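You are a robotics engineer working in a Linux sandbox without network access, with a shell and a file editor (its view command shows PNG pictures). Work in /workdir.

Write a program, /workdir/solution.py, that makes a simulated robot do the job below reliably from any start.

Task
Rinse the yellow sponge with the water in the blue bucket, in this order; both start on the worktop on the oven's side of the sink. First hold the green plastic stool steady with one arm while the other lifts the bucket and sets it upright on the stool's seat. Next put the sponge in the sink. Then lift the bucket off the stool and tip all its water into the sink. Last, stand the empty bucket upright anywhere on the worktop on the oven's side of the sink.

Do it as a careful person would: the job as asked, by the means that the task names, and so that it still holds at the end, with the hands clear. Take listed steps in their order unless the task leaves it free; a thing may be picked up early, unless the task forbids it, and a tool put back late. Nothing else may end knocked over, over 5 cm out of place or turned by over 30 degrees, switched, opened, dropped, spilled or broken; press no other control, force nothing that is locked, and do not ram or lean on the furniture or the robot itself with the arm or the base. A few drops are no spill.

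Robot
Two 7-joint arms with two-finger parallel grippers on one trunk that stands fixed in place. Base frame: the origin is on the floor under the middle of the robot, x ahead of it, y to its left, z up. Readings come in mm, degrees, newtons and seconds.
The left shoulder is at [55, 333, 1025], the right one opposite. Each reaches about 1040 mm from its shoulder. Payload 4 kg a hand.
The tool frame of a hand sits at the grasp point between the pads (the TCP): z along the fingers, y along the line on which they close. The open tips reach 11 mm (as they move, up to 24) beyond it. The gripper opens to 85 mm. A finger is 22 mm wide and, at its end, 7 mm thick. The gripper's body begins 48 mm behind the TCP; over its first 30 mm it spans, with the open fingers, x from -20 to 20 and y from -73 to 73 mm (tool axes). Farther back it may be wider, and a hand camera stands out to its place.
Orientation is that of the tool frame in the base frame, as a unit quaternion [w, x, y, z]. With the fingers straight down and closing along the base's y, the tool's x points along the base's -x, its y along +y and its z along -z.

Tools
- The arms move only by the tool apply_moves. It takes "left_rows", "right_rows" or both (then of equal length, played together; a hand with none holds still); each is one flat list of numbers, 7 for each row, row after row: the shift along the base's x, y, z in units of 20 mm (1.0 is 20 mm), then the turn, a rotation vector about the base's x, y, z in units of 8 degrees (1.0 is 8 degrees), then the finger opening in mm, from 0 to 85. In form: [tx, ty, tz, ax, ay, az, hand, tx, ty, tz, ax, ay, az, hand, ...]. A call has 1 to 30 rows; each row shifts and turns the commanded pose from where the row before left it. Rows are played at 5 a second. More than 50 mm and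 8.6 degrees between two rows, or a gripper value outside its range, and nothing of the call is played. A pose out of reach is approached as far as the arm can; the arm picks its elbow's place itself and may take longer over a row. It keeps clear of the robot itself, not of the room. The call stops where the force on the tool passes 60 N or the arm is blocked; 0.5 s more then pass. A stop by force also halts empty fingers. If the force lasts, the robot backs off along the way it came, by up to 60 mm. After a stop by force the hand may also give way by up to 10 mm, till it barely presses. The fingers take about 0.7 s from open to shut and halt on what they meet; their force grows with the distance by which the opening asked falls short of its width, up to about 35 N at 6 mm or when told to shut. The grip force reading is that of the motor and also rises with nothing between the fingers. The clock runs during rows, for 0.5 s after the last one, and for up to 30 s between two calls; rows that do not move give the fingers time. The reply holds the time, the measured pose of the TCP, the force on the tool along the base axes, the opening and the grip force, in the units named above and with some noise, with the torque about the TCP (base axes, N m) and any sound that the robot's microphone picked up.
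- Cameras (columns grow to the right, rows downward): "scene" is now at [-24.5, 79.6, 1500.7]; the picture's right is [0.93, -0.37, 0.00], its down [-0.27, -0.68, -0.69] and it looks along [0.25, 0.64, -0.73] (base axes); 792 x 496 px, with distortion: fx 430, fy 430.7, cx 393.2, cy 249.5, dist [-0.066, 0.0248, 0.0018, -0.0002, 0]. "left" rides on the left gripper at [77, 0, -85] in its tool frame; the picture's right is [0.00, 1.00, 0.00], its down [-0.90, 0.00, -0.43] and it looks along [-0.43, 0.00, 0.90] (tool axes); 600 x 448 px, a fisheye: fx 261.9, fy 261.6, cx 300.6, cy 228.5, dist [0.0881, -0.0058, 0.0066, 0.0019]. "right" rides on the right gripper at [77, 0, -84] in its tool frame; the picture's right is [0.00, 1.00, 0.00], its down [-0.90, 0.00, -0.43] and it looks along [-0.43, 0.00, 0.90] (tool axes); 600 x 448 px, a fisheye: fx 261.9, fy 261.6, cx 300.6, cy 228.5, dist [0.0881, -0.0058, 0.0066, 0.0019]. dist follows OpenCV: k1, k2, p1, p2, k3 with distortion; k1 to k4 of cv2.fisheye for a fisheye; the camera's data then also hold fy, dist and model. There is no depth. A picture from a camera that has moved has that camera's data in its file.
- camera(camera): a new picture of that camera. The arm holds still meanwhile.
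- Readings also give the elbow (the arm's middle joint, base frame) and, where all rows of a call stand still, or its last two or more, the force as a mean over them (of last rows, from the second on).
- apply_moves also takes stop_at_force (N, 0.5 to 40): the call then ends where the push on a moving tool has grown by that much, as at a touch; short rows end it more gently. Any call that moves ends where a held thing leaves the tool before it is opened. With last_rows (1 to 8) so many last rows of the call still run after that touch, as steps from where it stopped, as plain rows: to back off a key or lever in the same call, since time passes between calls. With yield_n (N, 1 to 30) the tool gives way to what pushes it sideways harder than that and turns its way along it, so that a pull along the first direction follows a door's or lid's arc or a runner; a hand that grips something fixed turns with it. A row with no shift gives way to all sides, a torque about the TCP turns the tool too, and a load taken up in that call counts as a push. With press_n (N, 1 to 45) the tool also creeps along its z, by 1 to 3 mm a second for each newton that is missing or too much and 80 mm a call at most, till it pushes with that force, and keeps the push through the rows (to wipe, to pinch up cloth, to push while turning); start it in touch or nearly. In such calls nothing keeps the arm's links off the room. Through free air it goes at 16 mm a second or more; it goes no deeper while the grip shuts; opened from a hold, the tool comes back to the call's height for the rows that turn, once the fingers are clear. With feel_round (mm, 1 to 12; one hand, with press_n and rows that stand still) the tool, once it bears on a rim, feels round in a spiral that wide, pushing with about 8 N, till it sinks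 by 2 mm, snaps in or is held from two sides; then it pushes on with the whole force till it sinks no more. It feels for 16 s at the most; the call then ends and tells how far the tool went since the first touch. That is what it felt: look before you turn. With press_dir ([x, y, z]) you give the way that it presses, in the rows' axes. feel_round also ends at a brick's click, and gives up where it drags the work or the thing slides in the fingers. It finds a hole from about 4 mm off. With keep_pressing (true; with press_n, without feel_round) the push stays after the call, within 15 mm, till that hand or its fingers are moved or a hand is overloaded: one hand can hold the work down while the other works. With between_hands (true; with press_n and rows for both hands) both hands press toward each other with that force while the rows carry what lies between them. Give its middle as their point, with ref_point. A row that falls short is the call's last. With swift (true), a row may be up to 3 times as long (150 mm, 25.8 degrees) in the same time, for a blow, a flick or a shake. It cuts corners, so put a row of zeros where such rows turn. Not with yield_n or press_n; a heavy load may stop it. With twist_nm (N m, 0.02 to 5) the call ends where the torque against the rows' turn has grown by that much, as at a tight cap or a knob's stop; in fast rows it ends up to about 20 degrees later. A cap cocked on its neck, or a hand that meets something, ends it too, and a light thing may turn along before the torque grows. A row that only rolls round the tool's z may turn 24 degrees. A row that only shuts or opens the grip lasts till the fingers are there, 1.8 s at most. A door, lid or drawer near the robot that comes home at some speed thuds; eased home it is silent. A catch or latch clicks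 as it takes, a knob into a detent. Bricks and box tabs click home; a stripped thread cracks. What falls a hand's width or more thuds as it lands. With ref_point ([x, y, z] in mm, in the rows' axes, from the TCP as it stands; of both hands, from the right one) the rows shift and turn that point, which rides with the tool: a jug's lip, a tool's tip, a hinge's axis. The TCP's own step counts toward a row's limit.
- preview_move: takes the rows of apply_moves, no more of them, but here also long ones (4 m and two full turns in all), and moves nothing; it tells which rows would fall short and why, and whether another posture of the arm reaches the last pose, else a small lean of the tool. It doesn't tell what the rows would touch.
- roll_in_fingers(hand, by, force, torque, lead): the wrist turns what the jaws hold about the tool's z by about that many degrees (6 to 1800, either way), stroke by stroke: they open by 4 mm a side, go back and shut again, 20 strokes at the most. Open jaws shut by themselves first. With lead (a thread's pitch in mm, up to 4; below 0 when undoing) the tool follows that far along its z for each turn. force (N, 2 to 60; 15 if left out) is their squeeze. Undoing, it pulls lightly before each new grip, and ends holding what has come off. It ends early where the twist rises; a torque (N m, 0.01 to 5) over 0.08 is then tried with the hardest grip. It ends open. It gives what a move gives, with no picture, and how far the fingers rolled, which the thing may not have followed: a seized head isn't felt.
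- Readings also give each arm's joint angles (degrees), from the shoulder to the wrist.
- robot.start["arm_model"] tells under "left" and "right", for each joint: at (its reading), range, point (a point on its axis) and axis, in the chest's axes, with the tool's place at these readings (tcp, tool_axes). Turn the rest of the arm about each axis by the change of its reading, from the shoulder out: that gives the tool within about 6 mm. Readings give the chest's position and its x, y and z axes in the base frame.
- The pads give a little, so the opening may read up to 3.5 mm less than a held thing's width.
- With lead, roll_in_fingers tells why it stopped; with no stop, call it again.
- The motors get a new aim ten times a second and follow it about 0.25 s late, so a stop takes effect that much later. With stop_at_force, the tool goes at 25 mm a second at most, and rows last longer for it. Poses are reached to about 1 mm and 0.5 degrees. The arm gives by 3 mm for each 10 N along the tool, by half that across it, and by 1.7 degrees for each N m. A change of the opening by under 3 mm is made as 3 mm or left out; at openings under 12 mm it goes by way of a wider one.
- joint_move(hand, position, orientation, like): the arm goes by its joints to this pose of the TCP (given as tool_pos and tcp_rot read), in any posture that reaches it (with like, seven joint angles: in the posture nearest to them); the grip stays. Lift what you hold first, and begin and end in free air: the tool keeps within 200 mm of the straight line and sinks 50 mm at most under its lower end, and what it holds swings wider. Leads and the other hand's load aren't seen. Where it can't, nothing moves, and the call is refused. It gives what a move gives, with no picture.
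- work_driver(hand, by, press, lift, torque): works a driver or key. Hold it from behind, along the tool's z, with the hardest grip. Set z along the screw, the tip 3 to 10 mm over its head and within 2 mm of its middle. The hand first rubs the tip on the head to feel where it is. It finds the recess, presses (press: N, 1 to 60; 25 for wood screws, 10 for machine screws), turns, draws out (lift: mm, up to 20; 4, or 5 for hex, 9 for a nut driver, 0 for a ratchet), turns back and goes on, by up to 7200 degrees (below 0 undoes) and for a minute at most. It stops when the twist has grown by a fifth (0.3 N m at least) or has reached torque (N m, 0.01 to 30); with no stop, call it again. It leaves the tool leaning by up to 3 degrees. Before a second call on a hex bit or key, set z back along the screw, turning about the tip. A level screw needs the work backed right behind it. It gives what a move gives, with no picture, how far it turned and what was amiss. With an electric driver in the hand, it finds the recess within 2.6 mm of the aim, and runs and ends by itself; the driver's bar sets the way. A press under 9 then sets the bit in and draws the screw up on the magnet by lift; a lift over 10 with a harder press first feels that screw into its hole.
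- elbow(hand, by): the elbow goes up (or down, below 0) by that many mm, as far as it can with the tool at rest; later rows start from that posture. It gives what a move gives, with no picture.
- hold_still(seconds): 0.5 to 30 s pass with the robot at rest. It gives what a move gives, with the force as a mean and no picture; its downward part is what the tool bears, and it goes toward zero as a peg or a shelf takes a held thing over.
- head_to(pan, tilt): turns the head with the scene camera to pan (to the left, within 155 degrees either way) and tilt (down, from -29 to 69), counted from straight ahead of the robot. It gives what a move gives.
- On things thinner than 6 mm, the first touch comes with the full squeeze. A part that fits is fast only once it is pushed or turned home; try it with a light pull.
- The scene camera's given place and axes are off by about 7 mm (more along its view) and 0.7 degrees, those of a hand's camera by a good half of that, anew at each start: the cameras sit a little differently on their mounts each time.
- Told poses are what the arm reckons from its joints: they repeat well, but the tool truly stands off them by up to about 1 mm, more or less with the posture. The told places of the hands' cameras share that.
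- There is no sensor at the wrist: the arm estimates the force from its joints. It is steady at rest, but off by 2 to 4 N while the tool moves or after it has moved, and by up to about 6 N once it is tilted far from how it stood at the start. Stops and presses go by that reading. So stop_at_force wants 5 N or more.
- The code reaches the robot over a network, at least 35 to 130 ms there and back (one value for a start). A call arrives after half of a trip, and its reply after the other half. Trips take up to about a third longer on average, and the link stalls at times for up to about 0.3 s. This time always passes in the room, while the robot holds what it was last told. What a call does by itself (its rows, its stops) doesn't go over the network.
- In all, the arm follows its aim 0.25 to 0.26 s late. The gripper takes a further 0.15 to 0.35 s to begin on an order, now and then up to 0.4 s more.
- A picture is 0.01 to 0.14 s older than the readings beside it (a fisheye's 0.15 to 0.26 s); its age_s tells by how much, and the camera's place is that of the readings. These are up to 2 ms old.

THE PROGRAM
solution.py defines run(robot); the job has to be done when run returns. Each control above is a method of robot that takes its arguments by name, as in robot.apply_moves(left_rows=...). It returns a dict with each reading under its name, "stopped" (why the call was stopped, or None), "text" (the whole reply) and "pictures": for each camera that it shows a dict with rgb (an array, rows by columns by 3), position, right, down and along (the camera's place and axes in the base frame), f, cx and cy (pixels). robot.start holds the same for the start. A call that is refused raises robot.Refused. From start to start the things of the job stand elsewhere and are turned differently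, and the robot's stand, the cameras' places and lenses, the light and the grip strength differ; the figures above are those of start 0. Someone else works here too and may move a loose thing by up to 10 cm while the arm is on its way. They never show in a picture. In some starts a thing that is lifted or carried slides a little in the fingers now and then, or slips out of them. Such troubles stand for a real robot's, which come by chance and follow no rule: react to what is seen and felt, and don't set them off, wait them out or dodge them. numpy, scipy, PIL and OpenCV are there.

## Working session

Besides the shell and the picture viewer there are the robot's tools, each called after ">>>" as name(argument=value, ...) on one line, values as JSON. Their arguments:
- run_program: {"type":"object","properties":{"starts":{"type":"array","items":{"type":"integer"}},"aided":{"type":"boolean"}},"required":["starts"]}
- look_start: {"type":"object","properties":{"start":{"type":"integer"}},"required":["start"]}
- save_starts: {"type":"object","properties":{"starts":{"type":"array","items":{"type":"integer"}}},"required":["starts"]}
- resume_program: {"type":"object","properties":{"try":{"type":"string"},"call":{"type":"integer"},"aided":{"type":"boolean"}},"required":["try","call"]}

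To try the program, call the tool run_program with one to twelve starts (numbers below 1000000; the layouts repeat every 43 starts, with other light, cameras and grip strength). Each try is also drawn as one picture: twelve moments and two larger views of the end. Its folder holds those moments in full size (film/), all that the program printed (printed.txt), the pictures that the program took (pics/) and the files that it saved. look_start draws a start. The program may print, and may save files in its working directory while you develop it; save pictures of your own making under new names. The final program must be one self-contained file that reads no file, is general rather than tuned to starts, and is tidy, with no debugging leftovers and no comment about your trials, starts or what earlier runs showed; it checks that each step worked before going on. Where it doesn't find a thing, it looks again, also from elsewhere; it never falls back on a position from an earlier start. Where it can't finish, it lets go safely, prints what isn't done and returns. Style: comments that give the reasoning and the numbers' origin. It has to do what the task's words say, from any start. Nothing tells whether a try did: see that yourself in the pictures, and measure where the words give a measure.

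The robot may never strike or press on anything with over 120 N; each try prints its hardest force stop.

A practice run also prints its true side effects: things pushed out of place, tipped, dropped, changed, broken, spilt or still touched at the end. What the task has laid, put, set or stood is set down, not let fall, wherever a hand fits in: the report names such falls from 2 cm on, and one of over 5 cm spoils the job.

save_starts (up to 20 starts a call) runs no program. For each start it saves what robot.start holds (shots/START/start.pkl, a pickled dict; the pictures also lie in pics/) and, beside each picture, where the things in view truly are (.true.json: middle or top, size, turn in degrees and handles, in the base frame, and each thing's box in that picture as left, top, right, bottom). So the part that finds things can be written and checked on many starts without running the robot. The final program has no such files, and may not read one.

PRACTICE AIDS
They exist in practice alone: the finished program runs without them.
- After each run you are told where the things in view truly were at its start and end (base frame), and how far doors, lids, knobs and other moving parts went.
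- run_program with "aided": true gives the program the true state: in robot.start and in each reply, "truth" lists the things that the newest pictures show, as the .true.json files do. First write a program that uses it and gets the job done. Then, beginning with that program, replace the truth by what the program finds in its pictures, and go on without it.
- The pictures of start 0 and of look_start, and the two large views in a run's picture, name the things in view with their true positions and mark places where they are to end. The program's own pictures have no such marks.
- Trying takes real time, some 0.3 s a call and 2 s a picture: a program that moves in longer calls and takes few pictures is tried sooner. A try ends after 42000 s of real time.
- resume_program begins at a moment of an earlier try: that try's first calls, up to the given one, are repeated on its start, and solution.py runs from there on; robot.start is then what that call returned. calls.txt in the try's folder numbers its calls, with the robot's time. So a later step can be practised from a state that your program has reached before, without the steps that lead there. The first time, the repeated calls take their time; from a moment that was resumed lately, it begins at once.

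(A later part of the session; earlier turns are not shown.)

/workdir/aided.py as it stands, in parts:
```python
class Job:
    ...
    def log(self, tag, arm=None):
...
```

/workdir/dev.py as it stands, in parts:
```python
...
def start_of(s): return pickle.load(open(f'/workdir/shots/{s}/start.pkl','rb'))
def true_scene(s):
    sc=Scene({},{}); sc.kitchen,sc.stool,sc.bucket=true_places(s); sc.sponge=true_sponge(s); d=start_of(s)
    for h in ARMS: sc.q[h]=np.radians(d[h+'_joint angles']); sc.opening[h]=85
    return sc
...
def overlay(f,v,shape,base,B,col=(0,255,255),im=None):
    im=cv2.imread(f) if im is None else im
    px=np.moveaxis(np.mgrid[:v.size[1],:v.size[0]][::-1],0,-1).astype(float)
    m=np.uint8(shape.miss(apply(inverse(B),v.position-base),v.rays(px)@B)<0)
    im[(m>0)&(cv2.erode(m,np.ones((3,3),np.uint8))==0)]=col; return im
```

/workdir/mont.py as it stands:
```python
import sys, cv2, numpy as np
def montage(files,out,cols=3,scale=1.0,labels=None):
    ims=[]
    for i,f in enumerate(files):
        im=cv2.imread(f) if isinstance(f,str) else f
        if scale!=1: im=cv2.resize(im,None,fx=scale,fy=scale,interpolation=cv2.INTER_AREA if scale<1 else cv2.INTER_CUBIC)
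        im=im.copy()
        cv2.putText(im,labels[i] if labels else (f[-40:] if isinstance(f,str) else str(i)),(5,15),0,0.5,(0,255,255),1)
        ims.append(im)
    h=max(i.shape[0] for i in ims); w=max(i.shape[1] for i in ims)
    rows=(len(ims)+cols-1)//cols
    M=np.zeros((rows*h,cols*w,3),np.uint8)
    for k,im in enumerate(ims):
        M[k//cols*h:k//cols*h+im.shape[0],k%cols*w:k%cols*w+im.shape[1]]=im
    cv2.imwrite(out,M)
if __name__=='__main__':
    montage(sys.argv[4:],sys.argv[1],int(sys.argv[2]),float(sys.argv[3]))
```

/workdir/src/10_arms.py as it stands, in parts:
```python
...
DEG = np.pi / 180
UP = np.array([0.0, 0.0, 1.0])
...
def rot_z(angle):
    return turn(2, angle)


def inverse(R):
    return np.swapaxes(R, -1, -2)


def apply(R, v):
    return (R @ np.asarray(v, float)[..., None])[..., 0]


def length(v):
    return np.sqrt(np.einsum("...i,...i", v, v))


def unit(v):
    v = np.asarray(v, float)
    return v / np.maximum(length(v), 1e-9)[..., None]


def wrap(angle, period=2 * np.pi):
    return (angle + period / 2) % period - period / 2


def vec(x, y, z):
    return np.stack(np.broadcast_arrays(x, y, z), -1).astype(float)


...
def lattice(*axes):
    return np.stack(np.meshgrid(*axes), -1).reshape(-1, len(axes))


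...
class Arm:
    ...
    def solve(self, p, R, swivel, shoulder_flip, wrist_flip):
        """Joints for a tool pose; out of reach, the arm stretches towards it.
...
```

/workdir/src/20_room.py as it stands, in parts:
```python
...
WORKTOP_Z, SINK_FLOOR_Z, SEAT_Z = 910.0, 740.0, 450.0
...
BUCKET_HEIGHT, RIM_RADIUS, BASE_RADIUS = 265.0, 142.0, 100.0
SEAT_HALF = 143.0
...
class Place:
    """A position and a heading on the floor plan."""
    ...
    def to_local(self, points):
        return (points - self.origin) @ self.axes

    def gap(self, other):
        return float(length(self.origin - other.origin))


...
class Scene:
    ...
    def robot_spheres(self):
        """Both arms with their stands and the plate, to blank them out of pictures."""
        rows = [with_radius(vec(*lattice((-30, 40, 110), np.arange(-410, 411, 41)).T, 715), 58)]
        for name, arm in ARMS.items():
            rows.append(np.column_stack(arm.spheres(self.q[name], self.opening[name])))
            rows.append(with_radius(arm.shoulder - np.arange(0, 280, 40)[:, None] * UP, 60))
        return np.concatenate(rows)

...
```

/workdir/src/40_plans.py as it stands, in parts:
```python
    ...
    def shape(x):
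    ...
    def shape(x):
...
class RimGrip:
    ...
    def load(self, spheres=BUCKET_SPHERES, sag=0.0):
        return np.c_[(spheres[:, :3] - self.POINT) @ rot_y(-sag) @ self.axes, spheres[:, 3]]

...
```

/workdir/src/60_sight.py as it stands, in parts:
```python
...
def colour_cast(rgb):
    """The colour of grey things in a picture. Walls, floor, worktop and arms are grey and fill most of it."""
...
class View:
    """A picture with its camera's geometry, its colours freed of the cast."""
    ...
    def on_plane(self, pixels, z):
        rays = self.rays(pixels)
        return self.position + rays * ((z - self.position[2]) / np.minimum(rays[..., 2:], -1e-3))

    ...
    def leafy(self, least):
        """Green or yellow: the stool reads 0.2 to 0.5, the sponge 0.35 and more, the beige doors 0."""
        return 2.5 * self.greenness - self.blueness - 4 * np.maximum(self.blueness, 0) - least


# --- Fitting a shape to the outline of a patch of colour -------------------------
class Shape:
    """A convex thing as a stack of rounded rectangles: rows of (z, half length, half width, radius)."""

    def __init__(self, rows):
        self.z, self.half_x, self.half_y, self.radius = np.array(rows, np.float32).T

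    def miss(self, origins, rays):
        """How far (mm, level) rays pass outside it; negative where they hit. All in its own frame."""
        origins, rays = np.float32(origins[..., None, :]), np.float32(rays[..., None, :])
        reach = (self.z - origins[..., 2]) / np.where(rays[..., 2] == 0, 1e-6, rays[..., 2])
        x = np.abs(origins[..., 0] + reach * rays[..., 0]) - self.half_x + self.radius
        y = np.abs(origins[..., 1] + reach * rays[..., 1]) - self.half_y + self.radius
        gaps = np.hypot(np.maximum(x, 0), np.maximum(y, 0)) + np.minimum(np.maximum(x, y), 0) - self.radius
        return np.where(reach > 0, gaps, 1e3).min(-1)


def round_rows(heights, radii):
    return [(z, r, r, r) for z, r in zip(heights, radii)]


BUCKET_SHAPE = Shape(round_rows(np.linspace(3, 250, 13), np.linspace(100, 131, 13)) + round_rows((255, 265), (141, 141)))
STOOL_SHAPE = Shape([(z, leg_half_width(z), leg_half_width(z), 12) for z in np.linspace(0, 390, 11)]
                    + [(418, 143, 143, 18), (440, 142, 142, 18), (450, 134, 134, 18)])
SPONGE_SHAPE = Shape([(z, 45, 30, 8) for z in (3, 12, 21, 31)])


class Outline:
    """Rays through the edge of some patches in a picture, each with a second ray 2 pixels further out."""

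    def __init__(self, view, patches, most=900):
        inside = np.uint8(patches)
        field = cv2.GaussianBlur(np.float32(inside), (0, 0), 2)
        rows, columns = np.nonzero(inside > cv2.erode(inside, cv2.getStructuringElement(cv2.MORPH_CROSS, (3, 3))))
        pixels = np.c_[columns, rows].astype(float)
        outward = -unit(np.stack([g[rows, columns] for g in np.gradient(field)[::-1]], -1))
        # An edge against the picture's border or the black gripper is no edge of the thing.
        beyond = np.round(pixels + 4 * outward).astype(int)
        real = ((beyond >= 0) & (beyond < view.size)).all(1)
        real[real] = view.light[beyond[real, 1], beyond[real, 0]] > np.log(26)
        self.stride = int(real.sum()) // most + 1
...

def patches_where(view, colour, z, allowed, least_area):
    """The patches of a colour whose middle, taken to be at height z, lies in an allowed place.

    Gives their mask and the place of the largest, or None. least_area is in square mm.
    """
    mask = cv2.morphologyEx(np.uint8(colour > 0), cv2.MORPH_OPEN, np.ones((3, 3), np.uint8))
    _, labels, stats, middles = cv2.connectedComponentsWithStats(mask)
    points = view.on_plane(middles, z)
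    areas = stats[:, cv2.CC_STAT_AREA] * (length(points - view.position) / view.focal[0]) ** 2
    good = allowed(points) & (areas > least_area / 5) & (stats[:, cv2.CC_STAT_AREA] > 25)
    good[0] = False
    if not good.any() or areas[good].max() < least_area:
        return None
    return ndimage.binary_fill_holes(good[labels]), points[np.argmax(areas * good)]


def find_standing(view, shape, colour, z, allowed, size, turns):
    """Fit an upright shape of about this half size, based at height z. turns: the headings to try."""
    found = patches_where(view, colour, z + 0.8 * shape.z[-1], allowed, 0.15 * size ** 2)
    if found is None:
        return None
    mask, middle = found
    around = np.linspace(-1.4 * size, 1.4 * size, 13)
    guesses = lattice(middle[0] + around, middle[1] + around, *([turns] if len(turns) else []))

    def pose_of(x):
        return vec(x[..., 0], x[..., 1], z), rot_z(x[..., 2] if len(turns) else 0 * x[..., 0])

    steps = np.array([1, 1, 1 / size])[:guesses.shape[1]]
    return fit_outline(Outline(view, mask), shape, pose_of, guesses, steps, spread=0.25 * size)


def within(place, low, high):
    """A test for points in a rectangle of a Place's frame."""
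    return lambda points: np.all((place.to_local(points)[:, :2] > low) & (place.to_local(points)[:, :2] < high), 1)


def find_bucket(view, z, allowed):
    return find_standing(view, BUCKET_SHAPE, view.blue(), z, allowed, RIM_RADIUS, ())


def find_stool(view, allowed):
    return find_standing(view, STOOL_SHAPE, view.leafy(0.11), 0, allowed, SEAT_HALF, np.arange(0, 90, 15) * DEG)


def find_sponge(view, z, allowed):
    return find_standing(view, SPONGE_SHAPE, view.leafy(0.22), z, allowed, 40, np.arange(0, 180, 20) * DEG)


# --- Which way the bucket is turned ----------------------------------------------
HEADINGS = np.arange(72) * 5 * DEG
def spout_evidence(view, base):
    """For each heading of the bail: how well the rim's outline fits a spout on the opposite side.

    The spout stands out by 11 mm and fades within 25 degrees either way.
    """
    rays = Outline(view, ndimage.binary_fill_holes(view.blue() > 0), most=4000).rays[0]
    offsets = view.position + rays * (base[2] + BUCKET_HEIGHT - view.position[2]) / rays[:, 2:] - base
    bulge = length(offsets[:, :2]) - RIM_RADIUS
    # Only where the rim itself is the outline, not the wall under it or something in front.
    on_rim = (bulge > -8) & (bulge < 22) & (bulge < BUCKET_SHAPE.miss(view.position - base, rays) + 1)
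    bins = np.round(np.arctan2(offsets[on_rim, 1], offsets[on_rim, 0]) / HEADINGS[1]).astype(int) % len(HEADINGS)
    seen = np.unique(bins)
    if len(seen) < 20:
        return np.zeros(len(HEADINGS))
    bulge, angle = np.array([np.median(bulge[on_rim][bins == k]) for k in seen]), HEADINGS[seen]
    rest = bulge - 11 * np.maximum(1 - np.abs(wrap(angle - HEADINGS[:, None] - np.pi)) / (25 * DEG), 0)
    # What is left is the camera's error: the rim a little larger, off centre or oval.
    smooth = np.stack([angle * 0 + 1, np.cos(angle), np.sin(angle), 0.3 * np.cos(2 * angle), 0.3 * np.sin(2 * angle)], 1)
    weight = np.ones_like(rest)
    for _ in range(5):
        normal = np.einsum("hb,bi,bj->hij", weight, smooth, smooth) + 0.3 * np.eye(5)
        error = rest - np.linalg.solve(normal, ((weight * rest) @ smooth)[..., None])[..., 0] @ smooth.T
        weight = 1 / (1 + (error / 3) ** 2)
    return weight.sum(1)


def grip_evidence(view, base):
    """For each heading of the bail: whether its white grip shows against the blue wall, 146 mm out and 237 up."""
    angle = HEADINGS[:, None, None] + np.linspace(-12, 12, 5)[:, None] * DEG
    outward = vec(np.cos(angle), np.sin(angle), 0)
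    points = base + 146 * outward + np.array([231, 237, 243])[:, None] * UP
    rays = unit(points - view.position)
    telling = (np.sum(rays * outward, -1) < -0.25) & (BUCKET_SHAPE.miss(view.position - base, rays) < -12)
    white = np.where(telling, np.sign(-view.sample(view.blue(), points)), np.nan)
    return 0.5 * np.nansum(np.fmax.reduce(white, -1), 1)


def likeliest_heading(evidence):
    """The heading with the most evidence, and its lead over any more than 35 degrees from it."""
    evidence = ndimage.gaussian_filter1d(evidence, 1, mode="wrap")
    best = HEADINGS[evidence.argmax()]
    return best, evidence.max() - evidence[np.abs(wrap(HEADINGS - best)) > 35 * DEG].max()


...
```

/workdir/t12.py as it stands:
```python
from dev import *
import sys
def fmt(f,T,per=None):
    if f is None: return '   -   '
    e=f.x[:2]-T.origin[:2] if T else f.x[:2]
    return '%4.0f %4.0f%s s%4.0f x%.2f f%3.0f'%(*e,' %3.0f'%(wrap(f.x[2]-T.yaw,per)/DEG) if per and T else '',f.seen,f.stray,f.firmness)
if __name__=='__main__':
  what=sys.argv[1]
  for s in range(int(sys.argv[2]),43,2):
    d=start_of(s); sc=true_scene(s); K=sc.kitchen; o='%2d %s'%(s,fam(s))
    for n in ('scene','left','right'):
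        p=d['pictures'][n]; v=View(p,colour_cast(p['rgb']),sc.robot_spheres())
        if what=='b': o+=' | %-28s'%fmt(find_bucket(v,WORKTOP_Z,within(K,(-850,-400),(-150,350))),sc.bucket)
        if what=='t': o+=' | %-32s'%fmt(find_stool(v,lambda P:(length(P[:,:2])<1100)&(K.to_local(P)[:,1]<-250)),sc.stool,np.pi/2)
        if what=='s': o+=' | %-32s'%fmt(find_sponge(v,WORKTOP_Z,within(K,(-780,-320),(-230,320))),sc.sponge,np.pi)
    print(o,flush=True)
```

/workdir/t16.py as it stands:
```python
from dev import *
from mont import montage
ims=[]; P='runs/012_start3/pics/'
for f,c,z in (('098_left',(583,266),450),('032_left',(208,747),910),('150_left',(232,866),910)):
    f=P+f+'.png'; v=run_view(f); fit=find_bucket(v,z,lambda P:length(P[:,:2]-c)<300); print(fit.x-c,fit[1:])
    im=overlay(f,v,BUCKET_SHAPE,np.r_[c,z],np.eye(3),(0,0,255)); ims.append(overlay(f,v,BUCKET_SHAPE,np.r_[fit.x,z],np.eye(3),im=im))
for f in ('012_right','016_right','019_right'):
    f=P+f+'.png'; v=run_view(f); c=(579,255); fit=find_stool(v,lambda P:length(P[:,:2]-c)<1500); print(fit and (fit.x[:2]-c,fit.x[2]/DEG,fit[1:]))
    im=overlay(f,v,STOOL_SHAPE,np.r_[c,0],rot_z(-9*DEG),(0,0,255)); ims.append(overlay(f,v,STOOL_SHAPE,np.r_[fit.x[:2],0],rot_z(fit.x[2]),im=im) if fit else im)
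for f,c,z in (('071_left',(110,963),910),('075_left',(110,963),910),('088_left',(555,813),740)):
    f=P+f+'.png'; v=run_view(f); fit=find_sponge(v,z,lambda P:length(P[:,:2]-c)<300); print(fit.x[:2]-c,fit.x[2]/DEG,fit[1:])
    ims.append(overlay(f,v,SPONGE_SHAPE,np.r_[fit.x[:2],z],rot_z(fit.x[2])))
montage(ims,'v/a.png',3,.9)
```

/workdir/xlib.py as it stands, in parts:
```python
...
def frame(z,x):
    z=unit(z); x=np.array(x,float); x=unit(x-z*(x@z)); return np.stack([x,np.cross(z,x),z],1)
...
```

View /workdir/v/a.png

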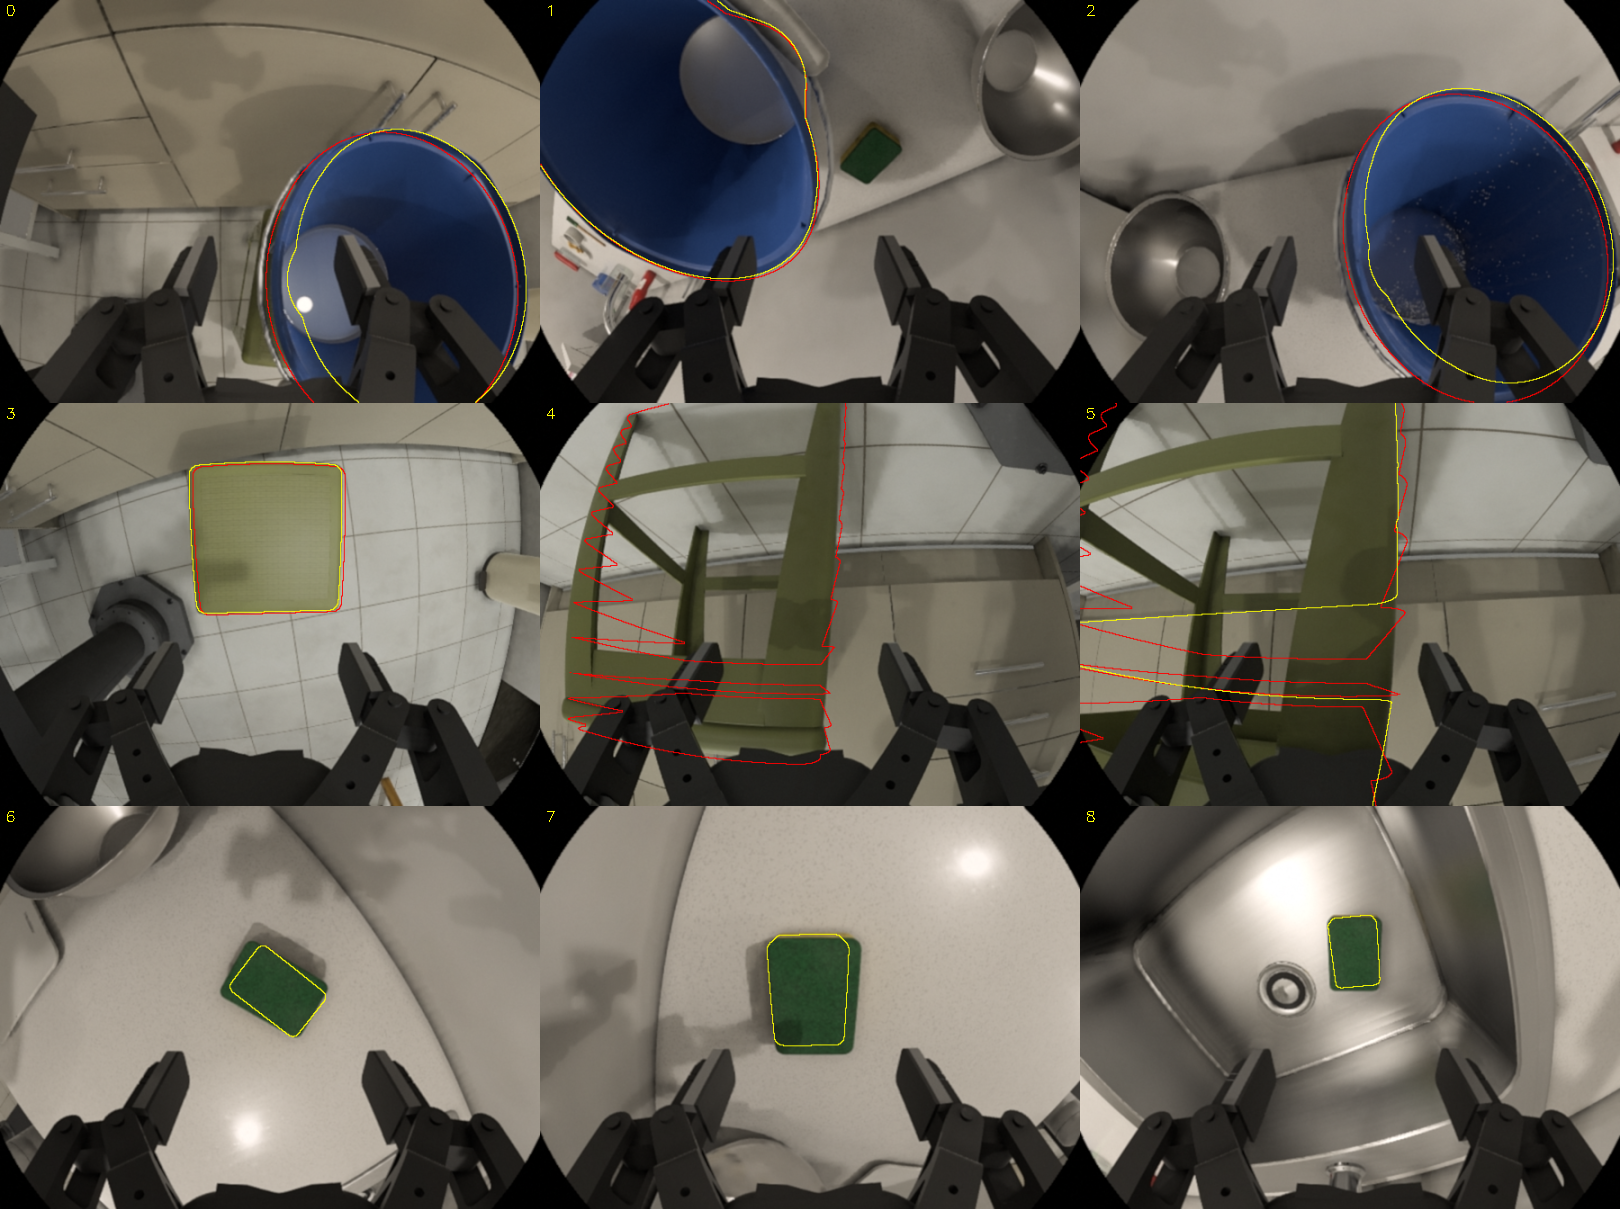

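```bash
cd /workdir; export OMP_NUM_THREADS=1; python3 - <<'E'
s=open('src/60_sight.py').read()
i=s.index('# --- Fitting a shape'); j=s.index('def patches_where')
s=s[:i]+'''# --- Fitting a shape to the outline of a patch of colour -------------------------
class Shape:
    """A thing as upright, tapered blocks.

    Rows of (bottom, top, half length, half width and corner radius at the bottom, flare per mm up,
    rounding of the edges).
    """

    def __init__(self, *rows):
        self.low, self.high, self.half_x, self.half_y, self.corner, self.flare, self.rounding = np.float32(rows).T
        self.height, self.size = float(self.high.max()), float(self.half_x.max())

    def gaps(self, origins, rays, reach):
        """The signed distance from each block to its own point on each ray. All in the thing's frame."""
        x, y, z = (origins[..., k, None] + reach * rays[..., k, None] for k in range(3))
        x, y = np.abs(x) - self.half_x + self.corner, np.abs(y) - self.half_y + self.corner
        out = np.hypot(np.maximum(x, 0), np.maximum(y, 0)) + np.minimum(np.maximum(x, y), 0)
        out += self.rounding - self.corner - self.flare * (z - self.low)
        up = np.maximum(self.low - z, z - self.high) + self.rounding
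        return np.hypot(np.maximum(out, 0), np.maximum(up, 0)) + np.minimum(np.maximum(out, up), 0) - self.rounding

    def closest(self, origins, rays, halvings=8):
        """How far along the rays they come closest to each block, or are deepest in it; by bisection."""
        origins, rays = np.float32(origins), np.float32(rays)
        step = np.hypot(1.5 * self.size, self.height / 2).item()
        reach = np.sum((np.float32(self.height / 2 * UP) - origins) * rays, -1, keepdims=True)
        for _ in range(halvings):
            step /= 2
            reach = np.maximum(reach + step * np.sign(self.gaps(origins, rays, reach - 1)
                                                      - self.gaps(origins, rays, reach + 1)), 1)
        return reach


BUCKET_SHAPE = Shape((0, 255, 100, 100, 100, 0.125, 6), (248, BUCKET_HEIGHT, 141, 141, 141, 0, 2))
STOOL_SHAPE = Shape((0, 418, 178, 178, 14, -0.092, 3), (412, SEAT_Z, 143, 143, 20, 0, 10))
SPONGE_SHAPE = Shape((0, 32, 48, 33, 9, 0, 2))


class Outline:
    """Rays through the edge of some patches in a picture, each with a second ray a pixel further out."""

    def __init__(self, view, patches, most=700):
        inside = np.uint8(patches)
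        field = cv2.GaussianBlur(np.float32(inside), (0, 0), 2)
        rows, columns = np.nonzero(inside > cv2.erode(inside, cv2.getStructuringElement(cv2.MORPH_CROSS, (3, 3))))
        pixels = np.c_[columns, rows].astype(float)
        outward = -unit(np.stack([g[rows, columns] for g in np.gradient(field)[::-1]], -1))
        # An edge against the picture's border or the black gripper is no edge of the thing.
        beyond = np.round(pixels + 4 * outward).astype(int)
        real = ((beyond >= 0) & (beyond < view.size)).all(1)
        real[real] = view.light[beyond[real, 1], beyond[real, 0]] > np.log(26)
        self.view, self.stride = view, int(real.sum()) // most + 1
        self.rays = view.rays(np.stack([pixels, pixels + outward])[:, real][:, ::self.stride])

    def misses(self, shape, base, axes, every=1, reach=None):
        """For stacks of poses: by how much the rays miss the shape, whether their edge faces as
        its own would, and how far away that is."""
        origins = np.float32(apply(inverse(axes), self.view.position - base)[..., None, :])
        on, outside = (np.float32(rays[::every] @ axes) for rays in self.rays)
        if reach is None:
            reach = shape.closest(origins, on, 8 if every == 1 else 6)
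        miss = shape.gaps(origins, on, reach).min(-1)
        slope = (shape.gaps(origins, outside, reach).min(-1) - miss) * self.view.focal[0] / reach[..., 0]
        return miss, slope > 0.3, reach


Fit = namedtuple("Fit", "place seen stray firmness view")


def fit_outline(outline, shape, z, guesses):
    """The place (x, y, heading) at which the shape, standing at height z, has the outline's edge as its own.

    Edges where something hides the thing lie inside it and drop out as outliers; those outside
    keep some pull. The fit tells how much edge it saw (mm), which share strayed outside, and how
    much edge fixes its worst-known direction.
    """
    def misses(x, **options):
        return outline.misses(shape, vec(x[..., 0], x[..., 1], z), rot_z(x[..., 2]), **options)

    spread, scores = 0.25 * shape.size, []
    for part in np.array_split(guesses, len(guesses) // 100 + 1):
        miss, facing, _ = misses(part, every=len(outline.rays[0]) // 120 + 1)
        scores.append((np.maximum(1 - (miss / spread) ** 2, 0) * facing - 0.5 * (miss > spread)).sum(1))
    free = 2 if shape is BUCKET_SHAPE else 3        # its outline does not tell how it is turned
    steps = np.diag([1, 1, 1 / shape.size])[:free]      # each moves the edge by about a millimetre
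    fits = []
    for x in guesses[np.argsort(-np.concatenate(scores))[:3]]:
        for slack in np.geomspace(spread, 5, 12):
            miss, facing, reach = misses(x)
            change = (misses(x + steps, reach=reach)[0] - miss).T
            pixel = reach[:, 0] / outline.view.focal[0]
            error = miss / (slack + 2 * pixel)
            weight = facing * np.where(error > 0, 1 / (1 + error ** 2), np.maximum(1 - error ** 2, 0) ** 2)
            x = x - np.linalg.solve(change.T @ (weight[:, None] * change) + 0.1 * np.eye(free),
                                    change.T @ (weight * miss)) @ steps
        edge = weight * (error < 1) * pixel * outline.stride
        fits.append(Fit(Place(*x), edge.sum(), float(np.mean(error > 2)),
                        np.linalg.eigvalsh(change.T @ (edge[:, None] * change))[0], outline.view))
    return max(fits, key=lambda fit: fit.seen * (1 - fit.stray))


'''+s[j:]
i=s.index('def find_standing'); j=s.index('def within')
s=s[:i]+'''def find_standing(view, shape, colour, z, allowed, turns):
    """Fit an upright shape, based at height z, to the patches of a colour. turns: the headings to try."""
    found = patches_where(view, colour, z + 0.8 * shape.height, allowed, 0.15 * shape.size ** 2)
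    outline = found and Outline(view, found[0])
    if not outline or len(outline.rays[0]) < 20:
        return None
    around = np.linspace(-1.3, 1.3, 11) * shape.size
    return fit_outline(outline, shape, z, lattice(found[1][0] + around, found[1][1] + around, turns))


'''+s[j:]
s=s.replace("allowed, RIM_RADIUS, ())","allowed, [0])").replace("allowed, SEAT_HALF, np.arange","allowed, np.arange").replace("allowed, 40, np.arange","allowed, np.arange")
i=s.index('def grip_evidence'); j=s.index('def likeliest_heading')
s=s[:i]+s[j:]
s=s.replace("""    on_rim = (bulge > -8) & (bulge < 22) & (bulge < BUCKET_SHAPE.miss(view.position - base, rays) + 1)
""","""    wall, rim = BUCKET_SHAPE.gaps(view.position - base, rays, BUCKET_SHAPE.closest(view.position - base, rays)).T
    on_rim = (bulge > -8) & (bulge < 22) & (rim < wall)
""")
s=s.replace("""    rest = bulge - 11 * np.maximum(1 - np.abs(wrap(angle - HEADINGS[:, None] - np.pi)) / (25 * DEG), 0)
""","""    from_bail = np.abs(wrap(angle - HEADINGS[:, None])) / DEG
    rest = bulge - np.interp(from_bail, [155, 180], [0, 11])
""")
s=s.replace("""        weight = 1 / (1 + (error / 3) ** 2)
    return weight.sum(1)""","""        weight = 1 / (1 + (error / 3) ** 2)
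    return np.where((np.abs(from_bail - 90) < 12) & (error > 0), 1, weight).sum(1)""")
s=s.replace("The spout stands out by 11 mm and fades within 25 degrees either way.","The spout stands out by 11 mm and fades within 25 degrees either way; the lugs may show at right angles.")
open('src/60_sight.py','w').write(s)
s=open('dev.py').read()
s=s.replace("m=np.uint8(shape.miss(apply(inverse(B),v.position-base),v.rays(px)@B)<0)","o,r=apply(inverse(B),v.position-base),v.rays(px)@B; m=np.uint8(shape.gaps(o,r,shape.closest(o,r)).min(-1)<0)")
open('dev.py','w').write(s)
s=open('t16.py').read()
s=s.replace("fit.x[:2]","fit.place.origin[:2]").replace("fit.x[2]","fit.place.yaw").replace("fit.x","fit.place.origin[:2]").replace("fit[1:]","np.round(fit[1:4],2).tolist()")
open('t16.py','w').write(s)
s=open('t12.py').read()
s=s.replace("f.x[:2]","f.place.origin[:2]").replace("f.x[2]","f.place.yaw")
open('t12.py','w').write(s)
E
time python3 t16.py
```

```text
[11.  6.] [474.87, 0.0, 75.77]
[ 0. -3.] [407.9, 0.0, 36.49]
[5. 2.] [428.62, 0.0, 88.87]
(array([-6.,  5.]), -9.10182170002743, [1177.29, 0.0, 168.43])
None
(array([-217., -435.]), 30.493347098435102, [2.46, 0.0, 0.06])
[-2.  5.] 23.173171236247804 [270.39, 0.0, 45.67]
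[ 4. -0.] 23.65320083292952 [301.55, 0.0, 46.58]
[-5. -3.] 64.1444856678423 [307.86, 0.34, 51.27]
real	0m5.641s
user	0m5.272s
sys	0m0.381s
```

View /workdir/v/a.png

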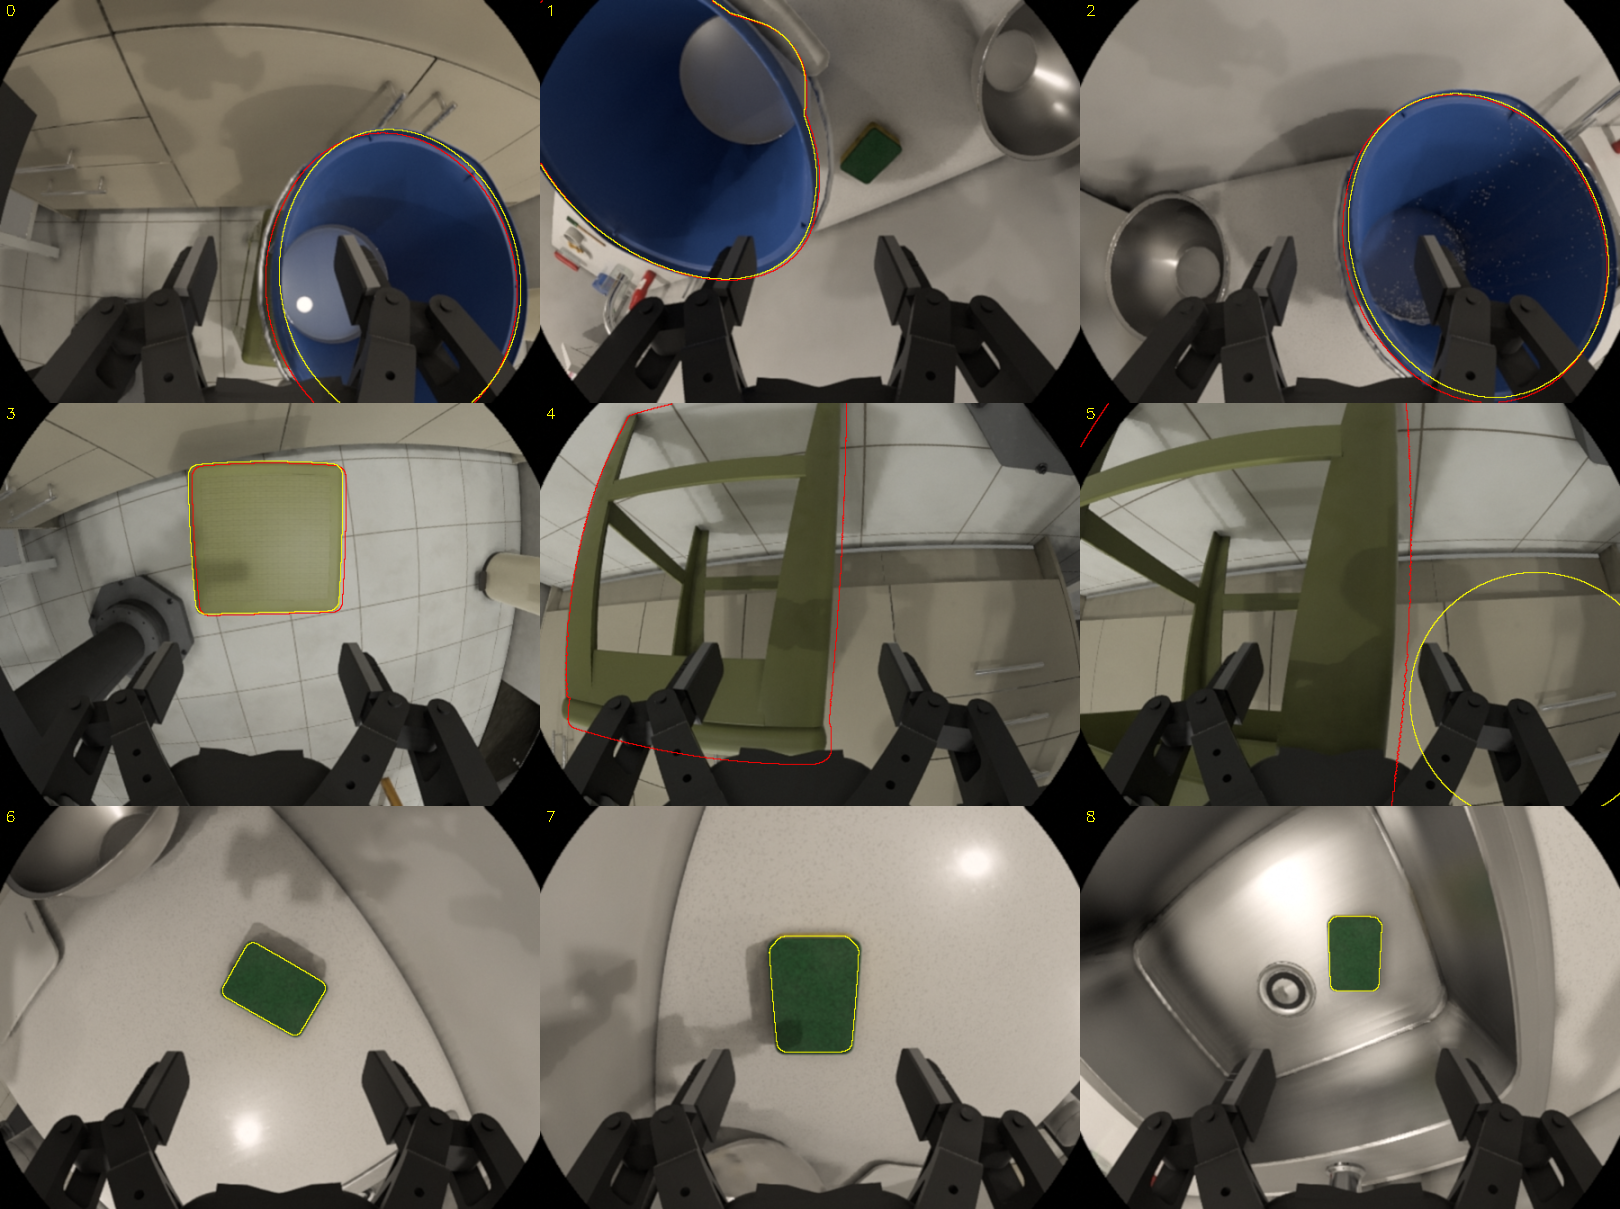

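```bash
cd /workdir; export OMP_NUM_THREADS=1; python3 - <<'E'
s=open('src/60_sight.py').read()
i=s.index('def patches_where'); j=s.index('# --- Which way the bucket')
s=s[:i]+'''def find_standing(view, kind, z, allowed, expected=None):
    """Fit a kind of thing, standing at height z, to the patches of its colour; None if nothing fits.

    It is sought where allowed(points) holds, and within 120 mm of the expected place.
    """
    shape = kind.shape
    mask = cv2.morphologyEx(np.uint8(kind.colour(view) > 0), cv2.MORPH_OPEN, np.ones((3, 3), np.uint8))
    _, labels, stats, middles = cv2.connectedComponentsWithStats(mask)
    points, pixels = view.on_plane(middles, z + 0.8 * shape.height), stats[:, cv2.CC_STAT_AREA]
    areas = pixels * (length(points - view.position) / view.focal[0]) ** 2
    sizeable = (areas > 0.03 * shape.size ** 2) & (pixels > 25) & (np.arange(len(pixels)) > 0)
    good, guesses = sizeable & allowed(points), [np.empty((0, 3))]
    if good.any():
        x, y, _ = points[np.argmax(areas * good)]
        around = np.linspace(-1.3, 1.3, 11) * shape.size
        guesses.append(lattice(x + around, y + around, kind.headings))
    if expected:
        origin, rays = expected.to_local(view.position) - z * UP, view.rays(middles) @ expected.axes
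        good |= sizeable & (shape.gaps(origin, rays, shape.closest(origin, rays)).min(-1) < 120)
        around = np.linspace(-0.8, 0.8, 9) * shape.size
        guesses.append(lattice(expected.origin[0] + around, expected.origin[1] + around, [expected.yaw]))
    outline = Outline(view, ndimage.binary_fill_holes(good[labels])) if good.any() else None
    if outline is None or len(outline.rays[0]) < 20:
        return None
    fit = fit_outline(outline, shape, z, np.concatenate(guesses), len(kind.headings) > 1)
    return fit if allowed(fit.place.origin[None])[0] else None


def within(place, low, high):
    """A test for points in a rectangle of a Place's frame."""
    return lambda points: np.all((place.to_local(points)[:, :2] > low) & (place.to_local(points)[:, :2] < high), 1)


# How to know each thing, and how much of its edge (mm) makes a sighting sure: about a third of its outline.
Kind = namedtuple("Kind", "shape colour headings sure_edge")
KINDS = {"bucket": Kind(BUCKET_SHAPE, View.blue, [0], 200),
         "stool": Kind(STOOL_SHAPE, lambda view: view.leafy(0.11), np.arange(0, 90, 15) * DEG, 450),
         "sponge": Kind(SPONGE_SHAPE, lambda view: view.leafy(0.22), np.arange(0, 180, 20) * DEG, 170)}


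'''+s[j:]
s=s.replace("def fit_outline(outline, shape, z, guesses):","def fit_outline(outline, shape, z, guesses, turnable):")
s=s.replace("""    free = 2 if shape is BUCKET_SHAPE else 3        # its outline does not tell how it is turned
""","""    free = 3 if turnable else 2
""")
s=s.replace("""            x = x - np.linalg.solve(change.T @ (weight[:, None] * change) + 0.1 * np.eye(free),
                                    change.T @ (weight * miss)) @ steps
""","""            pull = weight * (np.median(pixel) / pixel) ** 2     # near edges suffer least from the camera's errors
            x = x - np.linalg.solve(change.T @ (pull[:, None] * change) + 0.1 * np.eye(free),
                                    change.T @ (pull * miss)) @ steps
""")
s=s.replace("float(np.mean(error > 2)),","np.mean((error > 2) & (miss < shape.size)),")
s=s.replace("pixel = reach[:, 0] / outline.view.focal[0]","pixel = np.maximum(reach[:, 0], 50) / outline.view.focal[0]")
open('src/60_sight.py','w').write(s)
s=open('t16.py').read()
s=s.replace("find_bucket(v,z,lambda P:length(P[:,:2]-c)<300)","find_standing(v,KINDS['bucket'],z,lambda P:length(P[:,:2]-c)<300)").replace("find_stool(v,lambda P:length(P[:,:2]-c)<1500)","find_standing(v,KINDS['stool'],0,lambda P:length(P[:,:2]-c)<1500,Place(640,200,0))").replace("find_sponge(v,z,","find_standing(v,KINDS['sponge'],z,")
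open('t16.py','w').write(s)
s=open('t12.py').read()
s=s.replace("find_bucket(v,","find_standing(v,KINDS['bucket'],").replace("find_stool(v,","find_standing(v,KINDS['stool'],0,").replace("find_sponge(v,","find_standing(v,KINDS['sponge'],")
open('t12.py','w').write(s)
E
python3 t16.py
cat > t17.py <<'E'
from dev import *
import sys
R=[]
for s in range(int(sys.argv[1]),45,2):
    d=start_of(s); sc=true_scene(s); K=sc.kitchen
    for n,p in d['pictures'].items():
        v=View(p,colour_cast(p['rgb']),sc.robot_spheres())
        for k,z,al,per in (('bucket',910,within(K,(-850,-400),(-150,350)),0),('stool',0,lambda P:(length(P[:,:2])<1100)&(K.to_local(P)[:,1]<-250),np.pi/2),('sponge',910,within(K,(-780,-320),(-230,320)),np.pi)):
            f=find_standing(v,KINDS[k],z,al); T=getattr(sc,k)
            if f and T: R.append((k,s,n,f.place.gap(T),abs(wrap(f.place.yaw-T.yaw,per))/DEG if per else 0,*map(float,f[1:4])))
pickle.dump(R,open('/tmp/r%s.pkl'%sys.argv[1],'wb'))
E
time (python3 t17.py 0 & python3 t17.py 1; wait); cat > t18.py <<'E'
import pickle,numpy as np
R=pickle.load(open('/tmp/r0.pkl','rb'))+pickle.load(open('/tmp/r1.pkl','rb'))
for k in ('bucket','stool','sponge'):
    r=[x for x in R if x[0]==k]; bad=[x for x in r if x[3]>(40 if x[2]=='scene' else 22) or x[4]>8]; good=[x for x in r if x not in bad]
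    print(k,len(r),'good: seen',np.percentile([x[5] for x in good],[0,10,25,50]).round(),'firm',np.percentile([x[7] for x in good],[0,10,25,50]).round(),'stray',np.percentile([x[6] for x in good],[50,90,100]).round(2),'err hand',np.percentile([x[3] for x in good if x[2]!='scene'],[50,90]).round(),'scene',np.percentile([x[3] for x in good if x[2]=='scene'],[50,90]).round())
    for x in bad: print('   ',x[1],x[2],'err %.0f %.0f seen %.0f stray %.2f firm %.0f'%x[3:])
E
python3 t18.py
```

```text
[5. 4.] [321.53, 0.0, 78.53]
[ 0. -3.] [406.82, 0.0, 34.84]
[3. 1.] [352.54, 0.0, 92.4]
(array([-6.,  5.]), -9.100301554265158, [1177.3, 0.0, 168.44])
(array([18., 12.]), -13.975032856749602, [983.37, 0.0, 37.25])
(array([ -74., -351.]), 31.918539386635004, [132.85, 0.0, 0.02])
[-2.  5.] 23.176054080603727 [270.39, 0.0, 45.67]
[ 4. -0.] 23.64398924616762 [301.5, 0.0, 46.63]
[-5. -3.] 64.05791104470237 [307.69, 0.0, 51.19]
bucket 102 good: seen [107. 226. 313. 405.] firm [ 4. 19. 39. 88.] stray [0. 0. 0.] err hand [ 6. 11.] scene [13. 24.]
    8 left err 276 0 seen 80 stray 0.00 firm 3
    18 right err 190 0 seen 92 stray 0.00 firm 1
    24 right err 141 0 seen 161 stray 0.00 firm 0
    21 right err 166 0 seen 179 stray 0.00 firm 1
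    29 right err 342 0 seen 47 stray 0.00 firm 0
    35 right err 242 0 seen 83 stray 0.00 firm 0
stool 133 good: seen [278. 522. 637. 777.] firm [ 15.  59. 103. 146.] stray [0.  0.  0.1] err hand [ 7. 13.] scene [12. 24.]
    8 right err 1330 18 seen 251 stray 0.00 firm 6
    20 scene err 49 1 seen 1061 stray 0.00 firm 214
    34 left err 23 3 seen 792 stray 0.00 firm 166
    44 left err 60 5 seen 280 stray 0.00 firm 55
    1 left err 109 12 seen 432 stray 0.00 firm 57
    13 right err 146 6 seen 248 stray 0.00 firm 38
    21 scene err 470 17 seen 329 stray 0.00 firm 8
    27 right err 122 36 seen 347 stray 0.00 firm 43
    37 scene err 138 1 seen 242 stray 0.00 firm 6
    37 left err 106 14 seen 697 stray 0.00 firm 149
sponge 45 good: seen [117. 149. 196. 206.] firm [ 3.  4. 12. 18.] stray [0. 0. 0.] err hand [10. 16.] scene [11. 26.]
    2 left err 532 77 seen 40 stray 0.00 firm 1
    4 right err 65 76 seen 87 stray 0.00 firm 3
    6 scene err 11 22 seen 190 stray 0.00 firm 22
    8 scene err 34 87 seen 104 stray 0.00 firm 3
    8 right err 23 89 seen 104 stray 0.00 firm 2
    12 left err 28 89 seen 89 stray 0.00 firm 2
    16 right err 4 12 seen 223 stray 0.00 firm 22
    18 left err 90 79 seen 60 stray 0.00 firm 0
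    20 scene err 72 28 seen 74 stray 0.00 firm 1
    28 right err 27 72 seen 152 stray 0.00 firm 3
    30 left err 25 7 seen 174 stray 0.00 firm 8
    42 right err 17 8 seen 70 stray 0.00 firm 1
    44 right err 7 10 seen 143 stray 0.00 firm 11
    1 left err 76 52 seen 76 stray 0.00 firm 2
    3 scene err 30 31 seen 138 stray 0.00 firm 5
    5 right err 41 7 seen 247 stray 0.00 firm 24
    9 right err 15 25 seen 183 stray 0.00 firm 19
    11 left err 6 70 seen 90 stray 0.00 firm 5
    13 left err 11 23 seen 119 stray 0.00 firm 2
    15 left err 95 86 seen 39 stray 0.00 firm 0
    19 scene err 30 74 seen 126 stray 0.00 firm 5
    21 right err 28 77 seen 120 stray 0.00 firm 2
    23 scene err 55 28 seen 135 stray 0.00 firm 8
    27 scene err 3 9 seen 205 stray 0.00 firm 26
    27 right err 13 11 seen 251 stray 0.00 firm 20
    29 scene err 4 14 seen 213 stray 0.00 firm 10
    29 left err 24 85 seen 71 stray 0.00 firm 1
real	0m15.928s
user	0m30.270s
sys	0m0.174s
```

```bash
cd /workdir; export OMP_NUM_THREADS=1; python3 - <<'E'
s=open('src/60_sight.py').read()
s=s.replace("np.geomspace(spread, 5, 12)","np.geomspace(spread, 0.035 * shape.size, 12)")
s=s.replace("Shape((0, 32, 48, 33, 9, 0, 2))","Shape((0, 32, 46.5, 31.5, 9, 0, 2))")
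s=s.replace("""            x = x - np.linalg.solve(change.T @ (pull[:, None] * change) + 0.1 * np.eye(free),""","""            x = x - np.linalg.solve(change.T @ (pull[:, None] * change) + 0.03 * np.eye(free),""")
open('src/60_sight.py','w').write(s)
E
python3 t16.py; (python3 t17.py 0 & python3 t17.py 1; wait); python3 t18.py | awk '/^sponge/{f=1} f'
```

```text
[5. 4.] [313.94, 0.0, 78.2]
[ 0. -3.] [406.52, 0.0, 34.78]
[3. 1.] [346.83, 0.0, 91.56]
(array([-6.,  5.]), 80.90091472957197, [1185.89, 0.0, 169.77])
(array([18., 12.]), -14.037069853258986, [1006.38, 0.0, 38.84])
(array([-206., -437.]), 32.942716638355655, [137.55, 0.0, 0.0])
[-3.  5.] 22.87565432037039 [173.51, 0.0, 30.32]
[5. 0.] 23.6204190137024 [135.56, 0.0, 22.89]
[-5. -3.] 64.25966781486807 [279.88, 0.0, 45.75]
sponge 45 good: seen [ 64. 113. 178. 203.] firm [ 1.  3.  5. 17.] stray [0. 0. 0.] err hand [10. 17.] scene [ 9. 21.]
    2 left err 533 76 seen 33 stray 0.00 firm 0
    4 right err 62 78 seen 82 stray 0.00 firm 3
    6 scene err 9 17 seen 175 stray 0.00 firm 19
    8 scene err 16 11 seen 90 stray 0.00 firm 2
    8 right err 21 88 seen 102 stray 0.00 firm 2
    12 left err 27 89 seen 89 stray 0.00 firm 2
    18 left err 86 60 seen 53 stray 0.00 firm 0
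    20 scene err 85 54 seen 68 stray 0.00 firm 5
    30 left err 24 3 seen 171 stray 0.00 firm 9
    44 right err 10 11 seen 133 stray 0.00 firm 10
    1 left err 76 50 seen 70 stray 0.00 firm 3
    3 scene err 19 9 seen 125 stray 0.00 firm 4
    5 right err 37 3 seen 246 stray 0.00 firm 25
    9 right err 14 22 seen 165 stray 0.00 firm 20
    11 left err 7 69 seen 88 stray 0.00 firm 5
    13 left err 13 27 seen 99 stray 0.00 firm 1
    15 left err 89 35 seen 33 stray 0.00 firm 0
    19 scene err 14 11 seen 137 stray 0.00 firm 7
    23 scene err 53 27 seen 126 stray 0.00 firm 7
    29 left err 24 83 seen 70 stray 0.00 firm 1
```

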